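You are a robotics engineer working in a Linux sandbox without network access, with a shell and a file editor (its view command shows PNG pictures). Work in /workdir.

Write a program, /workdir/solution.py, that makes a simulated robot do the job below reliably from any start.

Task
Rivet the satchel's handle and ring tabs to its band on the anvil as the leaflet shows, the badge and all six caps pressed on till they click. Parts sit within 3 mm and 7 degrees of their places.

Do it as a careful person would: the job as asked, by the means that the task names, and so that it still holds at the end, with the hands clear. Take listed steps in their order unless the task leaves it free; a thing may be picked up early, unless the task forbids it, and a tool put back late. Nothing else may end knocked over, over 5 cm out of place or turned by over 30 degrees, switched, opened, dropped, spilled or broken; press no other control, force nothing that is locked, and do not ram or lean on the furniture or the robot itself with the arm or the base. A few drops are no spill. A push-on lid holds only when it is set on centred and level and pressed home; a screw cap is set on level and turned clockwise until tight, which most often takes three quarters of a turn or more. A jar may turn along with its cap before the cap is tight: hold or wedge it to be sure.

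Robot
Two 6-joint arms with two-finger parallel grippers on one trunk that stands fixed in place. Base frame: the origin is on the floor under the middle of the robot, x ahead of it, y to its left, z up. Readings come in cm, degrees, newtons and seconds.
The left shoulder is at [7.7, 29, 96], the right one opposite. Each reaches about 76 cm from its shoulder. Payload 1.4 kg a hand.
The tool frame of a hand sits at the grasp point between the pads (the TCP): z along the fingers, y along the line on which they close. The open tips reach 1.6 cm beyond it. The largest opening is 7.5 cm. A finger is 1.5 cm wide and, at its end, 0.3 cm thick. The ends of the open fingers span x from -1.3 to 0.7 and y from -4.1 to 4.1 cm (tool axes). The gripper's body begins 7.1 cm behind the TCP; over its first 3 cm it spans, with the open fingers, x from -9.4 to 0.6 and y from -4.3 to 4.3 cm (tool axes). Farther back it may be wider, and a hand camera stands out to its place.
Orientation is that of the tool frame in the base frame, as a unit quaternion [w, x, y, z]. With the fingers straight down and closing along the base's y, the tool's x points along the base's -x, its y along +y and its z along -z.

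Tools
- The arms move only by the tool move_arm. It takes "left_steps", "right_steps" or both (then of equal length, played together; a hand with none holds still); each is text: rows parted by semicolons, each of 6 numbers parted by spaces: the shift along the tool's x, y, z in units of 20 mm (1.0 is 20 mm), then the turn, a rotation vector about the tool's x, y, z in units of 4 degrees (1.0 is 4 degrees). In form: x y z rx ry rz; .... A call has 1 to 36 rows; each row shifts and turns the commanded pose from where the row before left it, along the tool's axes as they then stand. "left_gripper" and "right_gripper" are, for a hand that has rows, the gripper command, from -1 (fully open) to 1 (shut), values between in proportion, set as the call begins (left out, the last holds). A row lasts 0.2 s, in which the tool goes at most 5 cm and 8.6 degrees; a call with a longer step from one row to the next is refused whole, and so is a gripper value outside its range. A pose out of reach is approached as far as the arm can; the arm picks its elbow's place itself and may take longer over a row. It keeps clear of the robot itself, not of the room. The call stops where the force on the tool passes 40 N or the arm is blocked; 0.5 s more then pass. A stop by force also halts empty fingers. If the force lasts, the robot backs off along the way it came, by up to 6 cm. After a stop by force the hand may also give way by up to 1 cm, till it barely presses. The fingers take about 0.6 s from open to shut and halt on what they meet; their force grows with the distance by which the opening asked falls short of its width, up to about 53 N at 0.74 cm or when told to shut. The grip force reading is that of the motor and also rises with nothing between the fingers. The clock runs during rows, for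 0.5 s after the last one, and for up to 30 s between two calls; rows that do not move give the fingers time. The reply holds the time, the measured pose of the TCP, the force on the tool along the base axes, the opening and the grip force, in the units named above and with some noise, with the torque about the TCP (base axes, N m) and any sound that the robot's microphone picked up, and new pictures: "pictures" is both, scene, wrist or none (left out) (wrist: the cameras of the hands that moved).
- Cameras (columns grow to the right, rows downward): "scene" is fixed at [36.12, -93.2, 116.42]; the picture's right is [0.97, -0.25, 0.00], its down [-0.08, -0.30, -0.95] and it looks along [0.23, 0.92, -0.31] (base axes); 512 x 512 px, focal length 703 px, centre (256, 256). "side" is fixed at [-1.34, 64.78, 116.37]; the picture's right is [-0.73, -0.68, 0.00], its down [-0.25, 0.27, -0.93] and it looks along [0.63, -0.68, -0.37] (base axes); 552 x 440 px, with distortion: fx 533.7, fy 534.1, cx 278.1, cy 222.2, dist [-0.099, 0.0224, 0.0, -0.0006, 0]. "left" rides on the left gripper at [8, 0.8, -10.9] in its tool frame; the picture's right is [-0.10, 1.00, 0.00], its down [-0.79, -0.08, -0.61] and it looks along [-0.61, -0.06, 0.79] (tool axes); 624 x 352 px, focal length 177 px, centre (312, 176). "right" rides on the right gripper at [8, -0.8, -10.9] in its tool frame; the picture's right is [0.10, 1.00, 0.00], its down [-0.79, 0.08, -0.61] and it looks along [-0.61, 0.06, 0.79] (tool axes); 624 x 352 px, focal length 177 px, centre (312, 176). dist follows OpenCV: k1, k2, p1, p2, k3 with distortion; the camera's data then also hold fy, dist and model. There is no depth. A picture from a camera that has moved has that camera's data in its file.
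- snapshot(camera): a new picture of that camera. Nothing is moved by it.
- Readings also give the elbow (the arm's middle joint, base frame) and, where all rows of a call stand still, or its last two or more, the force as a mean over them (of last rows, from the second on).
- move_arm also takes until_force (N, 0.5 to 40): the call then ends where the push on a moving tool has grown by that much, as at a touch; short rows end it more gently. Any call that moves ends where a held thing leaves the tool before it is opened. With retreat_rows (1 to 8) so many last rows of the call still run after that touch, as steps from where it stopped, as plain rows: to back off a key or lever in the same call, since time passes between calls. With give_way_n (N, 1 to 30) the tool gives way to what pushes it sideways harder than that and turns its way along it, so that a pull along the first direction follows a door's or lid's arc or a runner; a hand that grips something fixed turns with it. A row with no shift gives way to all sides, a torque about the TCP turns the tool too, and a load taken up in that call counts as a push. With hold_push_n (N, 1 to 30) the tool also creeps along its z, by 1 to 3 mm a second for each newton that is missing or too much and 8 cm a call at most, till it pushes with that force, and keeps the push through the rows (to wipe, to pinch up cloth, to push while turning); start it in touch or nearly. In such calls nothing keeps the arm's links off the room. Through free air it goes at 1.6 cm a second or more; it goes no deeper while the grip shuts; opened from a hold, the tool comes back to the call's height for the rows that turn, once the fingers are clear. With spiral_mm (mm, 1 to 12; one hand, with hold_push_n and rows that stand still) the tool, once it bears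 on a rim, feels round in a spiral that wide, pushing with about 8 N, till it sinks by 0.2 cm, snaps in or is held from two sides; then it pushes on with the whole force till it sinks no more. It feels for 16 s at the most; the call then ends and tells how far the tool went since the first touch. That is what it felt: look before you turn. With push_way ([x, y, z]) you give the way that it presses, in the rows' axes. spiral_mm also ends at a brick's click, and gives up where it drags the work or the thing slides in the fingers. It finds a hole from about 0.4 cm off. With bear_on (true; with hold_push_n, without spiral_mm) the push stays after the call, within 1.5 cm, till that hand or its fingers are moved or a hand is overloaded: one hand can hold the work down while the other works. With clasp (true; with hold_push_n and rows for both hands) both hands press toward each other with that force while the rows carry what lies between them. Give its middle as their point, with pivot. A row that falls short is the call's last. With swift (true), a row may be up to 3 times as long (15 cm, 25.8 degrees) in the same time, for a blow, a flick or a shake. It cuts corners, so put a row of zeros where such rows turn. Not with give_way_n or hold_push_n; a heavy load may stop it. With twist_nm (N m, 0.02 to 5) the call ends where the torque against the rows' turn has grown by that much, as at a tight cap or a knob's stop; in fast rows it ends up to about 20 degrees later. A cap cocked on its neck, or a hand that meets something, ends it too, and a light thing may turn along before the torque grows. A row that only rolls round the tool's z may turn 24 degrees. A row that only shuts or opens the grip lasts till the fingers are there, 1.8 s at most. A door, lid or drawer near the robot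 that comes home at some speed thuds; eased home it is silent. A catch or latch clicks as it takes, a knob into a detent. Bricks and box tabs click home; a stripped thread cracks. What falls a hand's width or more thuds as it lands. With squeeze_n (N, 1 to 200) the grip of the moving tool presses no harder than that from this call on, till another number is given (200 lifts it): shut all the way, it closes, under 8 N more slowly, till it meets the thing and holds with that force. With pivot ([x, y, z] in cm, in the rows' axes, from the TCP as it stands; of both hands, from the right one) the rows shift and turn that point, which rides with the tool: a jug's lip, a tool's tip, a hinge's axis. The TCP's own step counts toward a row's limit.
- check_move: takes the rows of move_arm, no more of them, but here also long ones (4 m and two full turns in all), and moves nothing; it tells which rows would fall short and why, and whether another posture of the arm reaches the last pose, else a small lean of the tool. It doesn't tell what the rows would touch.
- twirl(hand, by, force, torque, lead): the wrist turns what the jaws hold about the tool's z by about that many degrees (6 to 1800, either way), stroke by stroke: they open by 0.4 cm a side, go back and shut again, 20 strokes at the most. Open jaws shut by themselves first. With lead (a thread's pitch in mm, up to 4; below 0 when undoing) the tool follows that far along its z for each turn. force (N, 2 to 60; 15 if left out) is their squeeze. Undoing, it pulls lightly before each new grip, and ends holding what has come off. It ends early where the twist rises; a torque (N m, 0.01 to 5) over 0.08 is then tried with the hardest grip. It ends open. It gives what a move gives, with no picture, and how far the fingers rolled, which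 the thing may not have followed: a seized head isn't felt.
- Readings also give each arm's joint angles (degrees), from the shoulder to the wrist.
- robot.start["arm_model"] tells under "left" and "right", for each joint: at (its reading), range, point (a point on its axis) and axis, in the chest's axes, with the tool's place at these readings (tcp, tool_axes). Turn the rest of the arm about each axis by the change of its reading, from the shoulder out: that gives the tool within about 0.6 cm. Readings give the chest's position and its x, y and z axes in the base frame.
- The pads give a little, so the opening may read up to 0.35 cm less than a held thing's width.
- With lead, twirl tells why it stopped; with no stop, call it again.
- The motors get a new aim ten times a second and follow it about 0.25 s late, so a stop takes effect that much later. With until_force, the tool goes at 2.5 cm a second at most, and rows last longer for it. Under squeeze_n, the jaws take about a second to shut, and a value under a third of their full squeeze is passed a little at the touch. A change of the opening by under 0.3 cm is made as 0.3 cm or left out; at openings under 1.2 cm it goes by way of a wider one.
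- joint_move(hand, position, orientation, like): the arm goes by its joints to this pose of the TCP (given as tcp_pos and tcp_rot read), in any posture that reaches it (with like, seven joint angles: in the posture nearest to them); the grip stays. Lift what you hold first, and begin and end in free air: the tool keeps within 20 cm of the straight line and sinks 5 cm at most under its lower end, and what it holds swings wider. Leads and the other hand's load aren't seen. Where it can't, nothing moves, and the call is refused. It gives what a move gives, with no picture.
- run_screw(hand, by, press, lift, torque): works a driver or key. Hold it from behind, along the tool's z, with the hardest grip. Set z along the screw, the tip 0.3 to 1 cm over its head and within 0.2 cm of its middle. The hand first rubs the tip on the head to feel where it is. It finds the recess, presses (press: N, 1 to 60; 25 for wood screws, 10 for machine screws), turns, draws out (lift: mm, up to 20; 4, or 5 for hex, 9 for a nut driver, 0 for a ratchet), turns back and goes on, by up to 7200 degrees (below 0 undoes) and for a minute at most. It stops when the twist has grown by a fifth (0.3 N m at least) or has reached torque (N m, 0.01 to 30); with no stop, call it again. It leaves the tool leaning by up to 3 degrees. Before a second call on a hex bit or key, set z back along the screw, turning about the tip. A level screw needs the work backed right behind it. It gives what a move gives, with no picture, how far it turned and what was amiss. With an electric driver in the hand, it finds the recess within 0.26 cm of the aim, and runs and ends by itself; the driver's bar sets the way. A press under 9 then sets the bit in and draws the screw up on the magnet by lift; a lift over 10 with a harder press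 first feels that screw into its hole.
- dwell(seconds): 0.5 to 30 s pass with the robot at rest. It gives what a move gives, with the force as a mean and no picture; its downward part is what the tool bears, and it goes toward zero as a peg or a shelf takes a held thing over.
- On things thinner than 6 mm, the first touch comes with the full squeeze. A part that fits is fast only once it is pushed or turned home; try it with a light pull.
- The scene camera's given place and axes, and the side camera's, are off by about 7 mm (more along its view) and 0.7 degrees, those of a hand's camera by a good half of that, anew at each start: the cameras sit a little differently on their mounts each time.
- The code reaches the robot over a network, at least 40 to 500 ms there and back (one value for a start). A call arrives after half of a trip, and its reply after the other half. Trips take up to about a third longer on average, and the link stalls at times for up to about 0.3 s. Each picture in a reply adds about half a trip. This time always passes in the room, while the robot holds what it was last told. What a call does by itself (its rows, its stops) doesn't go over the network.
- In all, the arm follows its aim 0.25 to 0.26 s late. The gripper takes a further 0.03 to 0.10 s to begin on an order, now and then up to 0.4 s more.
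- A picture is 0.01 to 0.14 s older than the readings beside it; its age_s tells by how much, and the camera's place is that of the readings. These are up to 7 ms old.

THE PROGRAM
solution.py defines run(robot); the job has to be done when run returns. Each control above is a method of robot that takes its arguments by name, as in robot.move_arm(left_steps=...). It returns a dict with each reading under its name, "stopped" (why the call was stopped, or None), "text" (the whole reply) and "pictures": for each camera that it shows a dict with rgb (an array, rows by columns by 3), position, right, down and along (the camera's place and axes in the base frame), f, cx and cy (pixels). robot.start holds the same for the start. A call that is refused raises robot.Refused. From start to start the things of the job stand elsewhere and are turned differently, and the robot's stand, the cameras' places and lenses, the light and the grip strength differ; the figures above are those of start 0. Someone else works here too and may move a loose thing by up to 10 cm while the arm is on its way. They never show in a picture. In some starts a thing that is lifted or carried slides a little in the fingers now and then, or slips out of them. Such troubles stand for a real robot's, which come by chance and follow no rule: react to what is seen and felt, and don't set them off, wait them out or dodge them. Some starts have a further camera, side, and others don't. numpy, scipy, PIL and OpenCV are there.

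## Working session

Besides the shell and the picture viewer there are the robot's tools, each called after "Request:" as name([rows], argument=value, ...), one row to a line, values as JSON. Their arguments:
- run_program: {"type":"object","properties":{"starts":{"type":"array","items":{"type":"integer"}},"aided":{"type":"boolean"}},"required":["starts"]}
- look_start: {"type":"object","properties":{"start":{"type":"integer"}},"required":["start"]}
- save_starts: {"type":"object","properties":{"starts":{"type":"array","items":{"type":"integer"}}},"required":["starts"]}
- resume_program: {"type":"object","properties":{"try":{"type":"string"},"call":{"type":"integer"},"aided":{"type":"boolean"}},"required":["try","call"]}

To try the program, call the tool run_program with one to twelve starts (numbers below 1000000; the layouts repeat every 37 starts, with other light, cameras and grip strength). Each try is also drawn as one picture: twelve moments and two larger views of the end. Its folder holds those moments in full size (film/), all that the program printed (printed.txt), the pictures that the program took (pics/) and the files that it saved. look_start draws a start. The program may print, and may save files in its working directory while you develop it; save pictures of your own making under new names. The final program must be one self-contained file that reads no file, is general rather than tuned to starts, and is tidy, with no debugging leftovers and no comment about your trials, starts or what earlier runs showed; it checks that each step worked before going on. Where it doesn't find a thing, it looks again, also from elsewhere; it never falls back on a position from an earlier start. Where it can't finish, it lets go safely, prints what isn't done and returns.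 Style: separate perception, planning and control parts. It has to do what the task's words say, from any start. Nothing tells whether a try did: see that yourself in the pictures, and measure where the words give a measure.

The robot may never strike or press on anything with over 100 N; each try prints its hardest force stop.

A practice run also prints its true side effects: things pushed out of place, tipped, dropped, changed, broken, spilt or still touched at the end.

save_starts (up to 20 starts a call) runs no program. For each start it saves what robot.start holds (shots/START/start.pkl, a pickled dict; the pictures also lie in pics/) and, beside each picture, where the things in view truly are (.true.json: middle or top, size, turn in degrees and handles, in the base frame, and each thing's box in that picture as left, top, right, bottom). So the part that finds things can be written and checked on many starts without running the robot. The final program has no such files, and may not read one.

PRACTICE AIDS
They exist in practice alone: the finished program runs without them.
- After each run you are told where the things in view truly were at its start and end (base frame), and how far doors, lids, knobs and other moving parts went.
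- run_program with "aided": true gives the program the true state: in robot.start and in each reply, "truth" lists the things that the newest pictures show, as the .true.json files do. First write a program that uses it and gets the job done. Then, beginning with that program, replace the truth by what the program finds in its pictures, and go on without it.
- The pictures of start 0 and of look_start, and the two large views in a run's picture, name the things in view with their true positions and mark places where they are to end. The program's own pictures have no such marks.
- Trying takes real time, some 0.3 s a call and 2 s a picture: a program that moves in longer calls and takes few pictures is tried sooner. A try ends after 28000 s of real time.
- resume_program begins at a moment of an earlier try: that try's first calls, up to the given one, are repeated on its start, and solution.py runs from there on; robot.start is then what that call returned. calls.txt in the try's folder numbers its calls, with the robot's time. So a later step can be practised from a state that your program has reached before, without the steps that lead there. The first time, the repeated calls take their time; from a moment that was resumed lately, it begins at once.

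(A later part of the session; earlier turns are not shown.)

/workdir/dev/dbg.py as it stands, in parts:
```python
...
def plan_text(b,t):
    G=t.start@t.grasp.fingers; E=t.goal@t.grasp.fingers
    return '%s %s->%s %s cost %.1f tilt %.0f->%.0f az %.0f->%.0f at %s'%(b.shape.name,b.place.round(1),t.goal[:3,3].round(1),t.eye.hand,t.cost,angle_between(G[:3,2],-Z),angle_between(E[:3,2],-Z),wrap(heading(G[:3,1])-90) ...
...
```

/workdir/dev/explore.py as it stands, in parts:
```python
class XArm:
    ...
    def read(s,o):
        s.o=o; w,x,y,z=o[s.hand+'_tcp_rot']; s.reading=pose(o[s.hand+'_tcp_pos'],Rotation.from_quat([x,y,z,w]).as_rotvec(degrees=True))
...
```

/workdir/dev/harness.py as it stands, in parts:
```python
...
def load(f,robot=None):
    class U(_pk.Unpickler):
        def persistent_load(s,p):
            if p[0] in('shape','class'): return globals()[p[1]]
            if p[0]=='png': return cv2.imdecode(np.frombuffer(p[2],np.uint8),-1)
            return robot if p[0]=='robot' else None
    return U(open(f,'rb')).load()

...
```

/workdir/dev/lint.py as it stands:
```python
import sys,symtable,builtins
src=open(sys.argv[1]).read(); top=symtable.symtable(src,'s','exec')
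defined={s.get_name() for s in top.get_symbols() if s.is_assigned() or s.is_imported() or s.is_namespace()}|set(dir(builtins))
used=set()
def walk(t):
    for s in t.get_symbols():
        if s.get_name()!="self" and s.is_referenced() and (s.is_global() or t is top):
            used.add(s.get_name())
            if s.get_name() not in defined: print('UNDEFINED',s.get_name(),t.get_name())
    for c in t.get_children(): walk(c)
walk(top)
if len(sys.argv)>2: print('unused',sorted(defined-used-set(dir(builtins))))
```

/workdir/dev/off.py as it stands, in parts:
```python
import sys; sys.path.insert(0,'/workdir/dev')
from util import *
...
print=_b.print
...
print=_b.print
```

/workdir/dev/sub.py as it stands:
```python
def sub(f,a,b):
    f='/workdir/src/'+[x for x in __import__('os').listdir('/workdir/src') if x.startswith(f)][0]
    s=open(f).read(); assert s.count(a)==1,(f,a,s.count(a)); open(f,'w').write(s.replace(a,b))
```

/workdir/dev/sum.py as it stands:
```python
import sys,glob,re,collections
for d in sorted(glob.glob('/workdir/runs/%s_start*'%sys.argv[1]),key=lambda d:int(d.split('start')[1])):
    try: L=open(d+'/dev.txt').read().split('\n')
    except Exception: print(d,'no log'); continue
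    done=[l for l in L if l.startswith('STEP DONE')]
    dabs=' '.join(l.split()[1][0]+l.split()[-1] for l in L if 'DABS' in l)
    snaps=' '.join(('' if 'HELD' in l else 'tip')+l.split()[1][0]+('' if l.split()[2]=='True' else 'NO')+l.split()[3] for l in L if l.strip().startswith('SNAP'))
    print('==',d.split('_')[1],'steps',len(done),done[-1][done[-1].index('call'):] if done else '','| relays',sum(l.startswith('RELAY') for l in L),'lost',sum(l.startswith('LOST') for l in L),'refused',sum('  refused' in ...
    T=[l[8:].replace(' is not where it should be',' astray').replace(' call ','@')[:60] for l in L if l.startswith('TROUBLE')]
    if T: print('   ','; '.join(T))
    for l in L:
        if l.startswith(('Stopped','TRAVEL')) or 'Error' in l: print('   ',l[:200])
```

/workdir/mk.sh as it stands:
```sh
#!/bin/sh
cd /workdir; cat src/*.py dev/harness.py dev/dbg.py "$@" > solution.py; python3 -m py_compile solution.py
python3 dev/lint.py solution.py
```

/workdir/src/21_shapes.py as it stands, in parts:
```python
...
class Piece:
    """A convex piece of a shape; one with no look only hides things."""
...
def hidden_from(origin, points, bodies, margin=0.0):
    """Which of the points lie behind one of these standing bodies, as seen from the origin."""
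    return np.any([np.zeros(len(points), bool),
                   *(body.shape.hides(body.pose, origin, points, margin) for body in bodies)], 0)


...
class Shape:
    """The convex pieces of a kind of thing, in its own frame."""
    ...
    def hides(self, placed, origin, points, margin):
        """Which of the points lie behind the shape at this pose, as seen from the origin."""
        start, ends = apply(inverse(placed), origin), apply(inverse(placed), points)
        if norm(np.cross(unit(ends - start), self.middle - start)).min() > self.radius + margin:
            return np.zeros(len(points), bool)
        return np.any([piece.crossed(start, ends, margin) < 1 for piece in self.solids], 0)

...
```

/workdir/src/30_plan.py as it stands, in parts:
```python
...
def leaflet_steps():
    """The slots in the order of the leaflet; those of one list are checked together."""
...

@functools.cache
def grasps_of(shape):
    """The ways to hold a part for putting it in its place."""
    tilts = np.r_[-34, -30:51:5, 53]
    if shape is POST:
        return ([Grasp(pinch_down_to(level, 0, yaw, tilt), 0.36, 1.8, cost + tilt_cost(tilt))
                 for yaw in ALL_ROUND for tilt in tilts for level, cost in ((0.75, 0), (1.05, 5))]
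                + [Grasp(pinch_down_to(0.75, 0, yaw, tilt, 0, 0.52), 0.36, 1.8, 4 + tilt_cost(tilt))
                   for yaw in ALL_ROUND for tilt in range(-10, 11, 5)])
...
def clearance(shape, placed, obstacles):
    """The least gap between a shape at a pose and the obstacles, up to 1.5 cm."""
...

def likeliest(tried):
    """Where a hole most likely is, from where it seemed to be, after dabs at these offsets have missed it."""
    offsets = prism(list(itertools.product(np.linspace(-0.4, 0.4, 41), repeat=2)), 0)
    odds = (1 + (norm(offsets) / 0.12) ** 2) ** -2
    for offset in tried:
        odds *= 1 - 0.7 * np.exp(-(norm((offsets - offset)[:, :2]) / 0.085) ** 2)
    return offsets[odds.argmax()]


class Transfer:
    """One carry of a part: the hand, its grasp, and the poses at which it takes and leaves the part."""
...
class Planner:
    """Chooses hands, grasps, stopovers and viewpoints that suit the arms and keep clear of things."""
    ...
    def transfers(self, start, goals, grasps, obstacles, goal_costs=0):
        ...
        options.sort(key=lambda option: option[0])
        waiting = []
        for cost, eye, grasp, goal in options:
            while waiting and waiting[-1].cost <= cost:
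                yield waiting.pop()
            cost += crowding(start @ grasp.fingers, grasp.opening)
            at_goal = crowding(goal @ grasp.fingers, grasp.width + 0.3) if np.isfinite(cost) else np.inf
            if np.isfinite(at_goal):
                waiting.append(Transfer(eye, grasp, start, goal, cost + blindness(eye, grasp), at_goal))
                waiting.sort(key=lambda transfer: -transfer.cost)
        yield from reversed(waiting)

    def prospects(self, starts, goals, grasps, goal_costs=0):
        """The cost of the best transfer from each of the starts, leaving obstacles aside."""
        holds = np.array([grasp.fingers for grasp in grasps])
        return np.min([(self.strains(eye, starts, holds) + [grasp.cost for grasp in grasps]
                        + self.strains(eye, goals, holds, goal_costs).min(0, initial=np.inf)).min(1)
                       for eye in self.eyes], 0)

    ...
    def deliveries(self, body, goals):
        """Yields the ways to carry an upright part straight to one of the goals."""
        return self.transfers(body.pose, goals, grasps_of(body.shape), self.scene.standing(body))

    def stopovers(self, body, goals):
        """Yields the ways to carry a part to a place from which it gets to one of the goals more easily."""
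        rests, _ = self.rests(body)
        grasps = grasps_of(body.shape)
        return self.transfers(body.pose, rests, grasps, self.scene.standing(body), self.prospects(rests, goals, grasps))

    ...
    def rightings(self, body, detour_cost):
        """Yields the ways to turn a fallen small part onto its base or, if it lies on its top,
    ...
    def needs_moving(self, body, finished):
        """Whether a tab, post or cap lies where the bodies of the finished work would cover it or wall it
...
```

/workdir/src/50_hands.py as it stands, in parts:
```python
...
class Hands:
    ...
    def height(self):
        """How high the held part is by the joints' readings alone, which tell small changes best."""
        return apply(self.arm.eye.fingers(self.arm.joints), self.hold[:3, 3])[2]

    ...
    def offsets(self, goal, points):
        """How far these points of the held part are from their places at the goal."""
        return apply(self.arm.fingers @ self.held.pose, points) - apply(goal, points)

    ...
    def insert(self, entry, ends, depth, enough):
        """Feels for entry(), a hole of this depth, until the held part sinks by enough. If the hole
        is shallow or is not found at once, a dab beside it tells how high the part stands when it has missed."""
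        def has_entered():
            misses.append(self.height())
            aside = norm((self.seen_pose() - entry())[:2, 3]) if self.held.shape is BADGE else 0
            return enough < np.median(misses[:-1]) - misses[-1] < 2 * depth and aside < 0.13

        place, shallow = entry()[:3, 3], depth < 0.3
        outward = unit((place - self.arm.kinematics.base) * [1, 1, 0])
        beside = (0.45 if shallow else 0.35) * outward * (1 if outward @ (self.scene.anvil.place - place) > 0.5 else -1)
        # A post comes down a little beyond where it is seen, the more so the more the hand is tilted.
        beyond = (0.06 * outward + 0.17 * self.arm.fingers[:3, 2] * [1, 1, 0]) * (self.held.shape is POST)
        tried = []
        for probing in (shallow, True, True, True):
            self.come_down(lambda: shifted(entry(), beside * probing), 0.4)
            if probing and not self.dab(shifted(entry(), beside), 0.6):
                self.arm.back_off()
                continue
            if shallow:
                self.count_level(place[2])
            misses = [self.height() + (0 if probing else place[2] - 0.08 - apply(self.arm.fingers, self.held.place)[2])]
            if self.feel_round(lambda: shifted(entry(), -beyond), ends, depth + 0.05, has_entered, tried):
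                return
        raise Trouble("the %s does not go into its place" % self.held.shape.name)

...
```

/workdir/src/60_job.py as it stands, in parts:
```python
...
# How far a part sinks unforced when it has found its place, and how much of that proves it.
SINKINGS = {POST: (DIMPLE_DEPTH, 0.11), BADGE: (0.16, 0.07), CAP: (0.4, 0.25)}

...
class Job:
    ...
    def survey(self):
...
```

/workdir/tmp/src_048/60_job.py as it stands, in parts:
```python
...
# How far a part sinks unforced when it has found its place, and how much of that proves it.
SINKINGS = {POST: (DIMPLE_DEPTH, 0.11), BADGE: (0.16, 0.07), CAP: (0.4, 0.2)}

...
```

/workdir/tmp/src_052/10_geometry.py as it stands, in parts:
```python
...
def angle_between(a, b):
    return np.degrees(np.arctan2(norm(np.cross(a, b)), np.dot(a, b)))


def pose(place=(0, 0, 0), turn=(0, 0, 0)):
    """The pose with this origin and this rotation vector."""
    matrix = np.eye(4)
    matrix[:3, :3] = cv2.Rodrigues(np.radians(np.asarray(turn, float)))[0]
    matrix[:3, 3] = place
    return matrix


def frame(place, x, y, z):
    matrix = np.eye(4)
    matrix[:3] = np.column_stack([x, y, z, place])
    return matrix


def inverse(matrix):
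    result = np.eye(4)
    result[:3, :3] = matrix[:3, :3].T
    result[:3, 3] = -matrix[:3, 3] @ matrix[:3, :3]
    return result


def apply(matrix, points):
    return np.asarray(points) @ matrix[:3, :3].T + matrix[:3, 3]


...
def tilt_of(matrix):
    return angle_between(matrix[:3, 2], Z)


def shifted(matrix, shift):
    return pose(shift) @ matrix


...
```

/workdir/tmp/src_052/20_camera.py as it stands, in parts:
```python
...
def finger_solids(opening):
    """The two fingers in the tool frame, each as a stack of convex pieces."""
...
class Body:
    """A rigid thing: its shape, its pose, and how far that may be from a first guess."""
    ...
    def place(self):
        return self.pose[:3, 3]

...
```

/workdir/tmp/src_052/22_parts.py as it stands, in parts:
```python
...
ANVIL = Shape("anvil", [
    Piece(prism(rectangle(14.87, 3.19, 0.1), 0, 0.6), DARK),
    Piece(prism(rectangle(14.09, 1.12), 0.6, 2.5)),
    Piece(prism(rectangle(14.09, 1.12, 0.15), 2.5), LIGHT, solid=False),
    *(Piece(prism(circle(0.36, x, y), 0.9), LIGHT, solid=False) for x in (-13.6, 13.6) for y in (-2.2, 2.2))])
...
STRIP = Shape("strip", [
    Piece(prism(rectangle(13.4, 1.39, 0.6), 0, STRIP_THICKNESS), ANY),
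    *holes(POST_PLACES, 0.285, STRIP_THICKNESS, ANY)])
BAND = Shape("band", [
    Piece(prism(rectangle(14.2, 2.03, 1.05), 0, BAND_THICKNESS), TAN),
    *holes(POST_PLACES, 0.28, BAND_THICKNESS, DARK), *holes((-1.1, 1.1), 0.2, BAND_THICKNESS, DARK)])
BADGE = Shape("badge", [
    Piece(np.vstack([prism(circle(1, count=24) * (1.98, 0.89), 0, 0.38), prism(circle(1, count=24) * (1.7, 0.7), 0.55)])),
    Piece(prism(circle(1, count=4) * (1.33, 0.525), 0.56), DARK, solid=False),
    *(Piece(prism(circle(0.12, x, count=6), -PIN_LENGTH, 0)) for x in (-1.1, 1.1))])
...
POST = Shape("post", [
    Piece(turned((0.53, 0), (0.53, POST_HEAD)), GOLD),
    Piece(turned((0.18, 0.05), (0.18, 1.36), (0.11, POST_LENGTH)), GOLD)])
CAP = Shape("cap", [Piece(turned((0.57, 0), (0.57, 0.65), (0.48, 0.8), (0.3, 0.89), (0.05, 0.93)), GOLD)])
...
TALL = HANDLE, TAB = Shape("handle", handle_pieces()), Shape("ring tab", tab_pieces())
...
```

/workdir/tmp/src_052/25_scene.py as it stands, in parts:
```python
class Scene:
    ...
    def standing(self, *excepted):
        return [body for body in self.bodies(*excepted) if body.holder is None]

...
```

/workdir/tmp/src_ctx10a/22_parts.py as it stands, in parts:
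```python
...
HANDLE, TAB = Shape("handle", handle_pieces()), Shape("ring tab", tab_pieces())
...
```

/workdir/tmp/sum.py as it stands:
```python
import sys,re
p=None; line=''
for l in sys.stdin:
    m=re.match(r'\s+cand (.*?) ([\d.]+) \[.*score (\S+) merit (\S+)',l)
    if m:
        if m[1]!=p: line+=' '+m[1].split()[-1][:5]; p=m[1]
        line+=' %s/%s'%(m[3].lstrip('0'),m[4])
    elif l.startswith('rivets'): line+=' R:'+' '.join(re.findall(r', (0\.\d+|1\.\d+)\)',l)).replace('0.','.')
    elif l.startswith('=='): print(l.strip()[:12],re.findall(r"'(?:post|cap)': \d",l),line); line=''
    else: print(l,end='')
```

View /workdir/tmp/a.png

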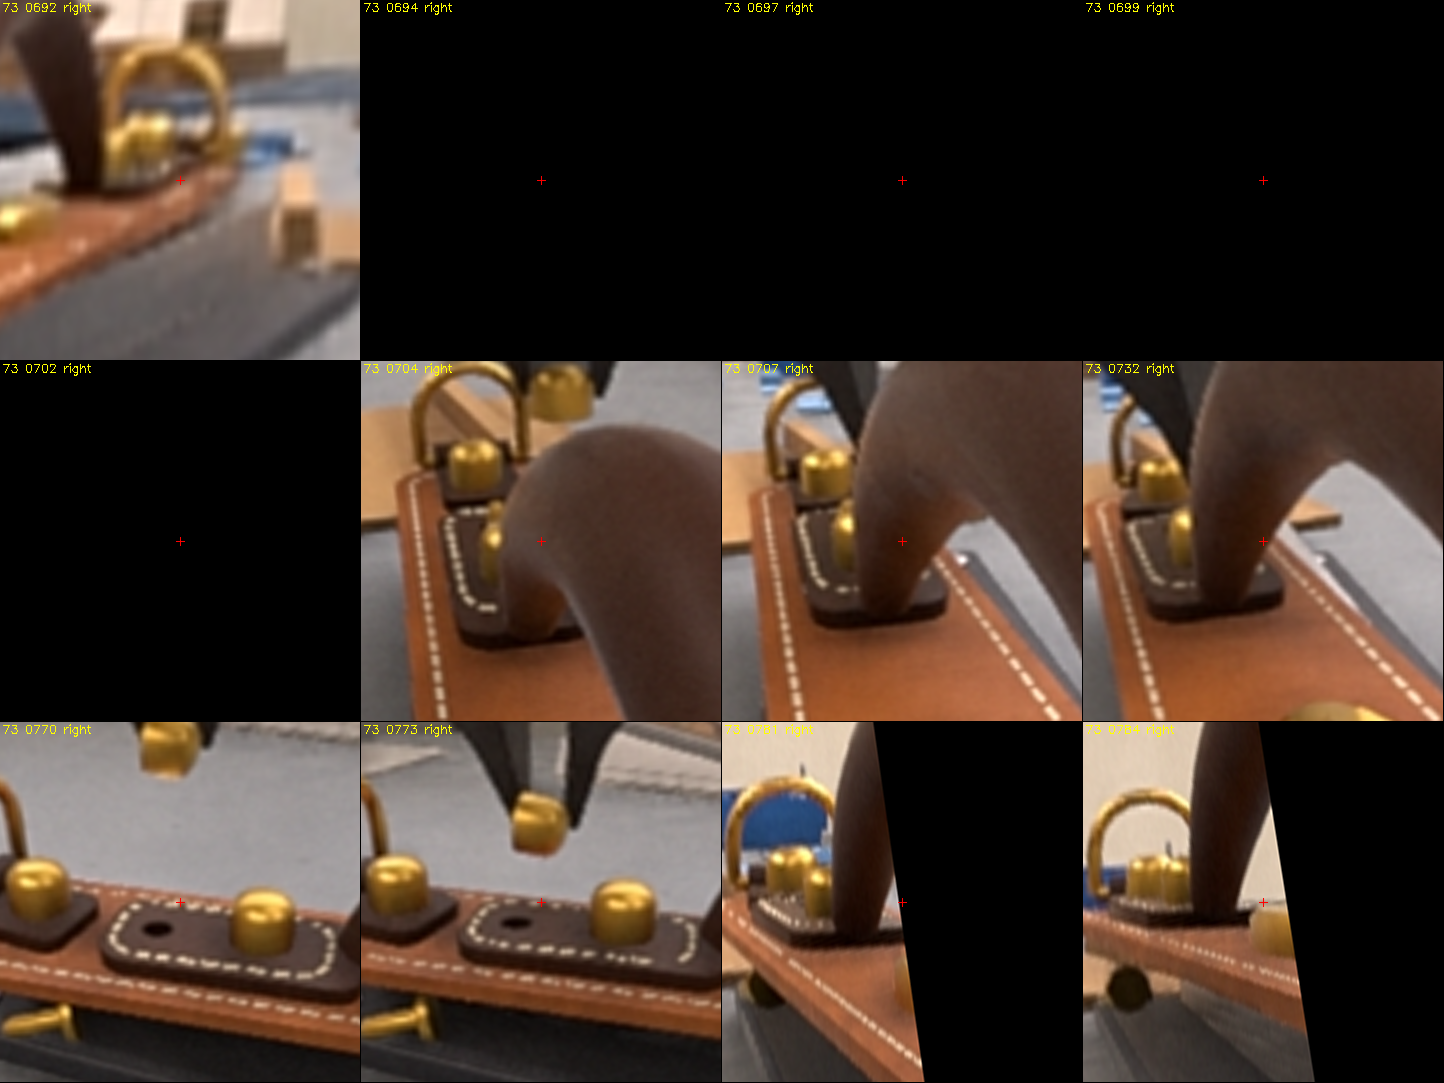

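```bash
cd /workdir && cat > tmp/ed2.py <<'EOF'
import sys; sys.path.insert(0,'/workdir/dev')
from sub import sub
# F
sub('60','CAP: (0.4, 0.25)}','CAP: (0.4, 0.2)}')
sub('50','''            misses = [self.height() + (0 if probing else place[2] - 0.08 - apply(self.arm.fingers, self.held.place)[2])]
''','''            level = self.offsets(entry(), ends)[:, 2].mean()
            tried = [offset for offset in tried if offset[2] > level - enough]
            misses = [self.height() - (0 if probing else level + 0.13)]
''')
# G
sub('22','''@functools.cache
def gripper(opening, with_camera=True):
    """The gripper in the tool frame."""
    body = list(itertools.product((-9.4, 1.0), (-4.6, 4.6), (-7.1, -16)))
    camera = list(itertools.product((7.6, 10.0), (-2.0, 2.0), (-10.4, -13.6)))
    return Shape("gripper", [Piece(corners) for corners in finger_solids(opening) + [body] + [camera] * with_camera])
''','''CAMERA = Shape("camera", [Piece(list(itertools.product((1.0, 10.0), (-2.0, 2.0), (-10.4, -13.6))))])  # with its bracket


@functools.cache
def gripper(opening, with_camera=True):
    """The gripper in the tool frame."""
    body = list(itertools.product((-9.4, 1.0), (-4.6, 4.6), (-7.1, -16)))
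    return Shape("gripper", [Piece(corners) for corners in finger_solids(opening) + [body]] + CAMERA.pieces * with_camera)
''')
sub('30','''def likeliest(tried):''','''def hindrance(eye, fingers, spot, screens):
    """The cost of a camera that comes close to these bodies, or does not see the spot for them, on the way down to a pose."""
    cameras = [shifted(fingers @ inverse(eye.grip), rise * Z)[:3, 3] for rise in (1.2, 3)]
    blind = sum(hidden_from(camera, spot[None], screens, 0.3)[0] for camera in cameras)
    return 3 * blind + 10 * (1 - clearance(CAMERA, fingers, [body for body in screens if body.shape in TALL]) / 1.5) ** 2


def likeliest(tried):''')
sub('30','''        @functools.cache
        def blindness(eye, grasp):
            cameras = [shifted(start @ grasp.fingers @ inverse(eye.grip), rise * Z)[:3, 3] for rise in (1.2, 3)]
            spot = apply(start, [grasp.point_in_part])
            return sum(3 * any(body.shape.hides(body.pose, camera, spot, 0.3)[0] for body in obstacles
                               if body.shape in (HANDLE, TAB, ANVIL, BADGE, BAND, STRIP)) for camera in cameras)

''','''        @functools.cache
        def hindrance_at_start(eye, grasp):
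            screens = [body for body in obstacles if body.shape in (*TALL, ANVIL, BADGE, BAND, STRIP)]
            return hindrance(eye, start @ grasp.fingers, apply(start, grasp.point_in_part), screens)

        tall = [body for body in obstacles if body.shape in TALL]
''')
sub('30','''                waiting.append(Transfer(eye, grasp, start, goal, cost + blindness(eye, grasp), at_goal))
''','''                cost += hindrance(eye, goal @ grasp.fingers, goal[:3, 3] + 0.6 * Z, tall)
                waiting.append(Transfer(eye, grasp, start, goal, cost + hindrance_at_start(eye, grasp), at_goal))
''')
EOF
python3 tmp/ed2.py; cat > tmp/plan4.py <<'EOF'
# plans for caps with the finished work in place, and for posts on the plate
exec(open('/workdir/dev/off.py').read())
import sys,time
from multiprocessing import Pool
def one(d):
    S=load(d+'/survey.pkl'); sc=S['sc']; eyes=list({v.eye:0 for v in S['V']}); P=Planner(sc,eyes); slots=[s for st in leaflet_steps() for s in st]; o=[]
    t0=time.time()
    fin=[Body(s.shape,s.goals(sc)[0]) for s in slots if s.shape in (BAND,*TALL)]
    for b in list(sc.loose):
        if b.shape in (POST,) and P.needs_moving(b,fin):
            goals=[g for s in slots if s.shape is b.shape for g in s.goals(sc)]
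            t=next(P.rightings(b,5) if tilt_of(b.pose)>35 else P.stopovers(b,goals),None)
            o.append('MOVE '+(plan_text(b,t) if t else 'NONE %s'%b.place))
    caps=[b for b in sc.loose if b.shape is CAP and tilt_of(b.pose)<35]
    sc.loose=caps; sc.placed=[Body(s.shape,s.goals(sc)[0]) for s in slots if s.shape is not CAP]
    for s in slots:
        if s.shape is CAP and caps:
            goals=s.goals(sc)
            costs=P.prospects([b.pose for b in caps],goals,grasps_of(CAP)); up=[caps[k] for k in np.argsort(costs)[:3]]
            t=next(heapq.merge(*(P.deliveries(b,goals) for b in up),key=lambda t:t.cost),None)
            if t is None: o.append('%s none'%s.along); continue
            b=next(b for b in up if b.pose is t.start); st=''
            E=t.goal@t.grasp.fingers
            if t.cost-t.crowding>9:
                so=next(P.stopovers(up[0],goals),None); st=' stop %s'%(so and round(so.cost,1))
            o.append('%.1f: %.1f(%.1f) t%.0f cam %.1f%s'%(s.along,t.cost,t.crowding,angle_between(E[:3,2],-Z),clearance(CAMERA,E,sc.standing(b)),st))
            caps.remove(b); sc.placed.append(Body(CAP,t.goal))
    return d.split('_')[1]+': '+'; '.join(o)+' %.0fs'%(time.time()-t0)
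with Pool(2) as p:
    for l in p.imap(one,[d for a in sys.argv[1:] for d in sorted(glob.glob('/workdir/runs/'+a)) if glob.glob(d+'/survey.pkl')]): print(l,flush=True)
EOF
timeout 550 python3 tmp/plan4.py '052*' '050*' '049*'
```

```text
start69: MOVE post [53.7  4.4 74.8]->[35.8 11.  74. ] left cost 13.0 tilt 25->25 az 0->-105 at [0.3 0.  1.3]; 12.1: 0.7(0.6) t0 cam 1.5; -12.1: 4.4(2.7) t35 cam 1.0; -9.6: 0.8(0.4) t30 cam 1.5; -7.5: 2.4(0.5) t30 cam 1.5 41s
start70: MOVE post [43.3 11.6 74.8]->[31.6  3.1 74. ] left cost 5.3 tilt 0->0 az -0->-15 at [0.5 0.  0.8]; 12.1: 0.7(0.6) t0 cam 1.5; -12.1: 0.6(0.4) t0 cam 1.5; -9.6: 0.5(0.4) t5 cam 1.5; -7.5: 0.7(0.6) t20 cam 1.5; 7.5: 0.8(0.6) t0 cam 1.5; 9.6: 2.3(0.5) t45 cam 1.5 44s
start71: 12.1: 0.7(0.6) t0 cam 1.5; -12.1: 0.6(0.4) t0 cam 1.5; -9.6: 1.4(0.2) t20 cam 1.5; -7.5: 2.0(0.4) t10 cam 1.5; 7.5 none; 9.6 none 48s
start72: MOVE post [ 51.7 -10.9  74.5]->[36.8 -2.2 74.6] right cost 7.8 tilt 21->21 az 1->60 at [ 0.1 -0.   0.4]; MOVE post [ 44.2 -22.   74.5]->[40.8 -8.2 74.3] right cost 4.7 tilt 45->27 az 93->135 at [-0.  -0.  -0.3]; 12.1: 2.1(1.0) t30 cam 1.2; -12.1: 0.6(0.4) t0 cam 1.5; -9.6: 0.8(0.4) t30 cam 1.5; -7.5: 1.1(0.5) t10 cam 1.5; 7.5: 1.5(0.6) t30 cam 1.5; 9.6: 2.2(0.5) t45 cam 1.5 29s
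start73: MOVE post [40.3 -3.4 74.8]->[32.  -6.7 74. ] left cost 21.0 tilt 45->45 az 0->-90 at [0.4 0.  1.5]; 12.1: 0.7(0.6) t0 cam 1.5; -12.1: 1.7(0.4) t5 cam 1.5; -9.6: 0.5(0.4) t20 cam 1.5; -7.5: 0.7(0.5) t25 cam 1.5; 7.5: 1.8(0.3) t20 cam 1.5; 9.6: 2.5(0.6) t40 cam 1.5 47s
start74: MOVE post [ 67.7 -25.2  74.5]->[ 41.6 -13.7  74.6] right cost 7.2 tilt 45->45 az 3->90 at [-0.2  0.   0.3]; MOVE post [ 55.1 -25.2  74.6]->[41.7 -5.7 74.6] right cost 12.6 tilt 15->15 az -5->-60 at [0.1 0.  0.4]; 12.1: 4.4(0.6) t0 cam 1.5; -12.1: 1.5(0.4) t0 cam 1.5; -9.6: 0.9(0.4) t20 cam 1.5; -7.5: 1.3(0.5) t35 cam 1.5 27s
start60: MOVE post [39.4  8.5 74.8]->[34.2 -4.6 74. ] left cost 0.1 tilt 15->15 az -0->-15 at [0.3 0.  0.9]; 12.1: 0.7(0.6) t0 cam 1.5; -12.1: 0.6(0.4) t0 cam 1.5; -9.6: 0.5(0.4) t20 cam 1.5; -7.5: 3.1(1.9) t10 cam 1.5; 7.5: 4.9(2.4) t20 cam 1.5 33s
start61: 12.1: 0.7(0.4) t5 cam 1.5; -12.1: 0.6(0.4) t0 cam 1.5; -9.6: 0.6(0.4) t0 cam 1.5; -7.5: 2.6(0.6) t35 cam 1.5; 7.5: 1.6(0.3) t20 cam 1.5; 9.6: 11.3(0.5) t0 cam 1.5 stop 10.8 84s
start63: 12.1: 0.7(0.6) t0 cam 1.5; -12.1: 2.1(1.0) t30 cam 1.2; -9.6: 0.5(0.4) t20 cam 1.5; -7.5: 0.9(0.5) t30 cam 1.5; 7.5: 0.8(0.4) t30 cam 1.5; 9.6: 7.6(0.6) t40 cam 1.5 50s
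start64: 12.1: 5.2(3.8) t45 cam 1.5; -12.1: 4.3(2.7) t15 cam 1.5; -9.6: 0.6(0.4) t25 cam 1.5; -7.5: 0.9(0.5) t30 cam 1.5; 7.5: 4.7(0.7) t35 cam 1.5 24s
start119: MOVE post [39.5  3.5 74.8]->[35.6 14.5 74. ] right cost 3.8 tilt 45->45 az -0->90 at [0.4 0.  1.2]; MOVE post [40.2 -1.1 74. ]->[35.6 14.5 74. ] left cost 0.3 tilt 5->5 az -90->-105 at [-0.  -0.3  0.8]; 12.1: 0.7(0.4) t5 cam 1.5; -12.1: 1.3(0.6) t5 cam 1.5; -9.6: 0.5(0.4) t20 cam 1.5; -7.5: 1.1(0.4) t10 cam 1.5 55s
start123: MOVE post [45.2 -2.7 74.8]->[31.  -4.9 74. ] left cost 12.3 tilt 40->40 az 0->-90 at [0.3 0.  1.5]; 12.1: 0.6(0.4) t0 cam 1.5; -12.1: 1.7(0.4) t0 cam 1.5; -9.6: 0.5(0.4) t20 cam 1.5; -7.5: 0.7(0.5) t20 cam 1.5; 7.5: 2.9(0.7) t35 cam 1.5 54s
start136: 12.1: 9.4(5.7) t50 cam 1.5; -12.1: 2.3(0.4) t0 cam 1.5; -9.6: 0.5(0.4) t20 cam 1.5; -7.5: 0.7(0.5) t25 cam 1.5; 7.5: 9.7(0.6) t45 cam 0.9 stop 2.0; 9.6: 6.1(0.6) t50 cam 1.5 24s
start76: MOVE post [34.9 -8.1 74.5]->[38.6 22.9 74.3] left cost 8.5 tilt 45->27 az -93->-75 at [ 0.   0.  -0.3]; 12.1: 0.7(0.6) t0 cam 1.5; -12.1: 1.7(1.0) t30 cam 1.2; -9.6: 0.5(0.5) t20 cam 1.5; -7.5: 1.1(0.5) t35 cam 1.5; 7.5: 1.0(0.4) t30 cam 1.5; 9.6: 2.5(0.5) t40 cam 1.5 57s
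start79: 12.1: 6.3(2.6) t20 cam 1.5; -12.1: 6.4(3.8) t45 cam 1.5; -9.6: 0.8(0.4) t30 cam 1.5; -7.5: 1.2(0.6) t35 cam 1.5; 7.5: 8.3(5.8) t45 cam 1.5; 9.6: 5.3(0.9) t45 cam 1.5 28s
start85: 12.1: 0.7(0.6) t0 cam 1.5; -12.1: 0.7(0.4) t0 cam 1.5; -9.6: 0.5(0.4) t20 cam 1.5; -7.5: 1.5(0.6) t5 cam 1.5 23s
```

```bash
cd /workdir && ./mk.sh; ls tmp/TURN 2>/dev/null; rm -rf tmp/src_053; cp -r src tmp/src_053
```

```text
(no output)
```

Request:
run_program(starts=[106,107,108,110])

```text
start 106: the program ran to its end; ended at 3260 s after 1218 calls; force stops 0; side effects: none; picture: runs/053_start106/film.png
truly, at the start (base frame, cm): stiffening strip middle [43.2, 38.7, 76.1], turned 0.0 degrees; leather band middle [43.2, 32.0, 76.2], turned 0.0 degrees; rivet post middle [54.4, 4.3, 75.6], turned 58.0 degrees; rivet post middle [63.7, -14.7, 74.8], turned 146.0 degrees; rivet post middle [60.0, -7.3, 74.8], turned 23.0 degrees; rivet post middle [69.6, -1.2, 74.8], turned -127.0 degrees; rivet post middle [50.1, -21.5, 76.0], turned -89.0 degrees; rivet post middle [49.9, -7.6, 74.8], turned -44.0 degrees; leather handle middle [59.4, 9.5, 76.7], turned -89.0 degrees; ring tab middle [34.8, 21.1, 75.5], turned -86.0 degrees; ring tab middle [67.7, 8.6, 75.5], turned -149.0 degrees; rivet cap middle [56.9, -20.7, 75.7], turned -35.0 degrees; rivet cap middle [40.0, -3.6, 74.5], turned 28.0 degrees; rivet cap middle [54.8, -2.9, 75.3], turned 175.0 degrees; rivet cap middle [36.2, 4.2, 74.5], turned -167.0 degrees; rivet cap middle [54.2, 12.7, 75.3], turned -77.0 degrees
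truly, at the end (base frame, cm): stiffening strip middle [50.9, 8.8, 76.4], turned 98.0 degrees; leather band middle [50.7, 8.8, 76.6], turned 98.0 degrees; rivet post middle [51.9, -0.6, 77.6], turned 146.0 degrees; rivet post middle [49.6, 16.1, 76.3], turned 111.0 degrees; rivet post middle [51.7, 1.4, 77.5], turned -55.0 degrees; rivet post middle [52.2, -3.1, 77.8], turned 26.0 degrees; rivet post middle [47.8, 18.0, 74.4], turned 101.0 degrees; leather handle middle [49.3, 8.8, 79.1], turned -82.0 degrees; ring tab middle [48.0, 21.3, 76.9], turned 119.0 degrees; ring tab middle [51.5, -3.7, 79.0], turned -85.0 degrees; rivet cap middle [56.6, -21.6, 75.7], turned -32.0 degrees; rivet cap middle [51.8, -3.1, 78.5], turned 73.0 degrees; rivet cap middle [49.2, 16.1, 77.0], turned -55.0 degrees; rivet cap middle [48.6, 20.8, 76.6], turned -85.0 degrees; rivet cap middle [51.3, 1.4, 78.2], turned -13.0 degrees; rivet cap middle [51.4, -0.6, 78.3], turned 71.0 degrees

start 107: the program ran to its end; ended at 4358 s after 1153 calls; force stops 0; side effects: none; picture: runs/053_start107/film.png
truly, at the start (base frame, cm): stiffening strip middle [39.4, 30.0, 76.1], turned -7.0 degrees; leather band middle [38.7, 23.3, 76.2], turned -7.0 degrees; rivet post middle [22.4, 7.1, 74.8], turned -104.0 degrees; rivet post middle [53.2, -25.2, 74.8], turned 16.0 degrees; rivet post middle [48.8, -22.7, 74.8], turned -144.0 degrees; rivet post middle [44.2, 11.4, 75.6], turned 60.0 degrees; rivet post middle [57.3, -19.7, 74.8], turned -160.0 degrees; rivet post middle [28.4, -8.4, 74.8], turned -74.0 degrees; leather handle middle [62.7, 4.4, 76.7], turned 93.0 degrees; ring tab middle [36.5, 8.9, 75.5], turned -126.0 degrees; ring tab middle [28.9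, 7.3, 75.5], turned -113.0 degrees; rivet cap middle [28.6, 1.2, 74.5], turned -118.0 degrees; rivet cap middle [30.3, -12.5, 74.5], turned 173.0 degrees; rivet cap middle [26.1, -4.7, 74.5], turned -113.0 degrees; rivet cap middle [26.1, -21.9, 74.5], turned 174.0 degrees; rivet cap middle [54.3, -8.8, 74.5], turned -123.0 degrees
truly, at the end (base frame, cm): stiffening strip middle [39.4, 30.0, 76.1], turned -7.0 degrees; leather band middle [38.6, 23.4, 76.2], turned -6.0 degrees; rivet post middle [22.2, 7.2, 74.8], turned -105.0 degrees; rivet post middle [42.5, -13.1, 77.2], turned 106.0 degrees; rivet post middle [42.5, 6.4, 77.2], turned -35.0 degrees; rivet post middle [42.4, 11.1, 77.2], turned 136.0 degrees; rivet post middle [42.4, -10.6, 77.2], turned -71.0 degrees; rivet post middle [42.4, 8.6, 77.2], turned 15.0 degrees; leather handle middle [62.7, 4.4, 76.7], turned 93.0 degrees; ring tab middle [36.5, 8.9, 75.5], turned -126.0 degrees; ring tab middle [29.0, 7.5, 75.5], turned -113.0 degrees; rivet cap middle [28.6, 1.2, 74.5], turned -118.0 degrees; rivet cap middle [30.3, -12.5, 74.5], turned 173.0 degrees; rivet cap middle [26.1, -4.7, 74.5], turned -113.0 degrees; rivet cap middle [26.1, -21.9, 74.5], turned 174.0 degrees; rivet cap middle [54.3, -8.8, 74.5], turned -123.0 degrees

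start 108: the program ran to its end; ended at 1711 s after 515 calls; force stops 0; side effects: none; picture: runs/053_start108/film.png
truly, at the start (base frame, cm): stiffening strip middle [36.1, 24.8, 76.1], turned -15.0 degrees; leather band middle [34.3, 18.3, 76.2], turned -15.0 degrees; rivet post middle [33.8, -38.4, 74.8], turned -156.0 degrees; rivet post middle [24.5, -22.9, 74.8], turned 89.0 degrees; rivet post middle [32.1, -13.8, 74.8], turned -54.0 degrees; rivet post middle [43.2, -6.0, 74.8], turned -113.0 degrees; rivet post middle [35.8, -7.2, 75.6], turned 159.0 degrees; rivet post middle [19.6, -17.2, 74.8], turned 25.0 degrees; leather handle middle [52.1, -17.6, 76.7], turned 94.0 degrees; ring tab middle [50.2, -2.7, 75.5], turned 63.0 degrees; ring tab middle [45.3, -10.1, 75.5], turned -84.0 degrees; rivet cap middle [22.2, -8.0, 74.5], turned 32.0 degrees; rivet cap middle [31.2, -9.2, 74.5], turned -49.0 degrees; rivet cap middle [21.0, -29.9, 74.5], turned 78.0 degrees; rivet cap middle [30.1, 0.7, 74.5], turned 167.0 degrees; rivet cap middle [35.7, -16.3, 75.3], turned -73.0 degrees
truly, at the end (base frame, cm): stiffening strip middle [36.1, 24.8, 76.1], turned -15.0 degrees; leather band middle [34.3, 18.3, 76.2], turned -15.0 degrees; rivet post middle [37.4, -18.1, 77.2], turned -65.0 degrees; rivet post middle [37.4, -15.7, 77.2], turned -175.0 degrees; rivet post middle [37.5, 3.5, 77.2], turned -175.0 degrees; rivet post middle [37.5, 1.4, 77.2], turned 5.0 degrees; rivet post middle [37.4, 6.1, 77.2], turned 95.0 degrees; rivet post middle [18.0, -25.7, 74.8], turned 25.0 degrees; leather handle middle [52.1, -17.6, 76.7], turned 94.0 degrees; ring tab middle [50.2, -2.7, 75.5], turned 63.0 degrees; ring tab middle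 [45.3, -10.1, 75.5], turned -84.0 degrees; rivet cap middle [22.2, -8.0, 74.5], turned 32.0 degrees; rivet cap middle [31.2, -9.2, 74.5], turned -49.0 degrees; rivet cap middle [27.6, -6.1, 74.5], turned 77.0 degrees; rivet cap middle [30.1, 0.7, 74.5], turned 167.0 degrees; rivet cap middle [31.4, -4.3, 74.5], turned 61.0 degrees

start 110: the program ran to its end; ended at 2055 s after 698 calls; force stops 0; side effects: none; picture: runs/053_start110/film.png
truly, at the start (base frame, cm): stiffening strip middle [35.6, 35.8, 76.1], turned 13.0 degrees; leather band middle [37.1, 29.3, 76.2], turned 13.0 degrees; rivet post middle [53.7, -16.4, 74.8], turned -141.0 degrees; rivet post middle [35.6, 13.4, 74.8], turned -55.0 degrees; rivet post middle [26.1, 3.5, 74.8], turned -44.0 degrees; rivet post middle [42.6, -14.0, 76.0], turned -4.0 degrees; rivet post middle [40.8, -3.7, 75.6], turned -99.0 degrees; rivet post middle [48.8, -21.2, 74.8], turned 156.0 degrees; leather handle middle [57.4, 4.0, 76.7], turned 94.0 degrees; ring tab middle [26.3, -6.0, 75.5], turned 113.0 degrees; ring tab middle [29.5, 19.5, 75.5], turned 27.0 degrees; rivet cap middle [49.7, 6.2, 74.5], turned -118.0 degrees; rivet cap middle [51.5, -0.7, 74.5], turned -21.0 degrees; rivet cap middle [61.4, -12.7, 74.5], turned -174.0 degrees; rivet cap middle [25.2, -19.8, 74.5], turned 117.0 degrees; rivet cap middle [35.0, -6.6, 74.5], turned -84.0 degrees
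truly, at the end (base frame, cm): stiffening strip middle [42.4, 8.9, 76.7], turned -90.0 degrees; leather band middle [42.4, 8.9, 76.9], turned -90.0 degrees; rivet post middle [42.4, 21.0, 77.2], turned 32.0 degrees; rivet post middle [42.4, 16.4, 77.2], turned 45.0 degrees; rivet post middle [42.4, 18.5, 77.2], turned -102.0 degrees; leather handle middle [42.4, 8.9, 79.7], turned 90.0 degrees; ring tab middle [42.4, -3.7, 78.6], turned -90.0 degrees; ring tab middle [42.4, 21.4, 78.6], turned 90.0 degrees; rivet cap middle [42.4, -3.2, 78.0], turned -113.0 degrees; rivet cap middle [42.4, -0.7, 78.0], turned -126.0 degrees; rivet cap middle [42.4, 18.5, 78.0], turned -113.0 degrees; rivet cap middle [42.4, 16.4, 78.0], turned 134.0 degrees; rivet cap middle [42.4, 21.0, 78.0], turned -36.0 degrees; rivet cap middle [42.4, 1.5, 78.0], turned -77.0 degrees; oval badge middle [42.4, 8.9, 77.2], turned -90.0 degrees; thumb nut middle [33.5, 51.0, 75.1], turned -90.0 degrees
```

```bash
cd /workdir; python3 dev/sum.py 053; for s in 106 107 108; do cat runs/053_start$s/printed.txt | head -5; done
```

```text
== start106 steps 12 call 852 real 2648 | relays 5 lost 0 refused 40 | dabs p1 p2 p1 p10 p2 p2 s2 b1 b3 r2 r2 h1 c1 c4 c1 c6 c2 c1 c4 c8 c5 c10 c2 c2 c2 | snaps tipb20 c20 c20 c20 cNO36 c33 c20 cNO29 cNO29 cNO29 cNO29 cNO29 cNO29 cNO29
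    a post astray@214; a post astray@294; the cap does not snap on@788; the cap does not snap on@884; the cap does not snap on@933; the cap does not snap on@987; the cap does not snap on@1039; the cap does not snap on@1079; the cap does not snap on@1117; the cap does not snap on@1155; the right arm was stopped on its way@1197
    TRAVEL ['right hand out of reach, approached as far as the arm can: row 5 (row 5: the arm is stretched; short by 0.8 cm and 0.0 degrees)']
    Stopped: the cap at 9.6 cm from the anvil's middle does not stay in its place.
== start107 steps 8 call 1038 real 2984 | relays 1 lost 0 refused 1 | dabs p2 p1 p10 p3 p8 | snaps 
    the post does not go into its place@339; a post astray@403; no post can be taken up@610; no post can be taken up@717; no post can be taken up@824; no post can be taken up@931; no post can be taken up@1031
    Stopped: no post can be taken up.
== start108 steps 8 call 513 real 1405 | relays 3 lost 0 refused 0 | dabs p3 p1 p1 p1 p1 | snaps 
    a post astray@361; the left arm was stopped on its way@369; no hand gets at a post@471; no hand gets at a post@478; no hand gets at a post@485; no hand gets at a post@492; no hand gets at a post@499; no hand gets at a post@506
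    TRAVEL ["left hand out of reach, approached as far as the arm can: row 34 (row 34: the arm would meet the robot's body; short by 0.4 cm and 0.0 degrees)"]
    Stopped: no hand gets at a post.
== start110 steps 14 call 680 real 2382 | relays 1 lost 2 refused 0 | dabs p1 p3 p2 p2 p7 p3 s2 b2 b1 r1 r1 h4 c1 c1 c1 c1 c1 c1 | snaps tipb20 c20 c25 c20 c33 c33 c33
    the right arm was stopped on its way@231; a post astray@232; the right arm was stopped on its way@549; a cap astray@550
    TRAVEL ['stopped in row 19 (right hand): the held thing left the tool; the commanded pose is now the measured one']
    TRAVEL ['stopped in row 6 (right hand): the held thing left the tool; the commanded pose is now the measured one']
```

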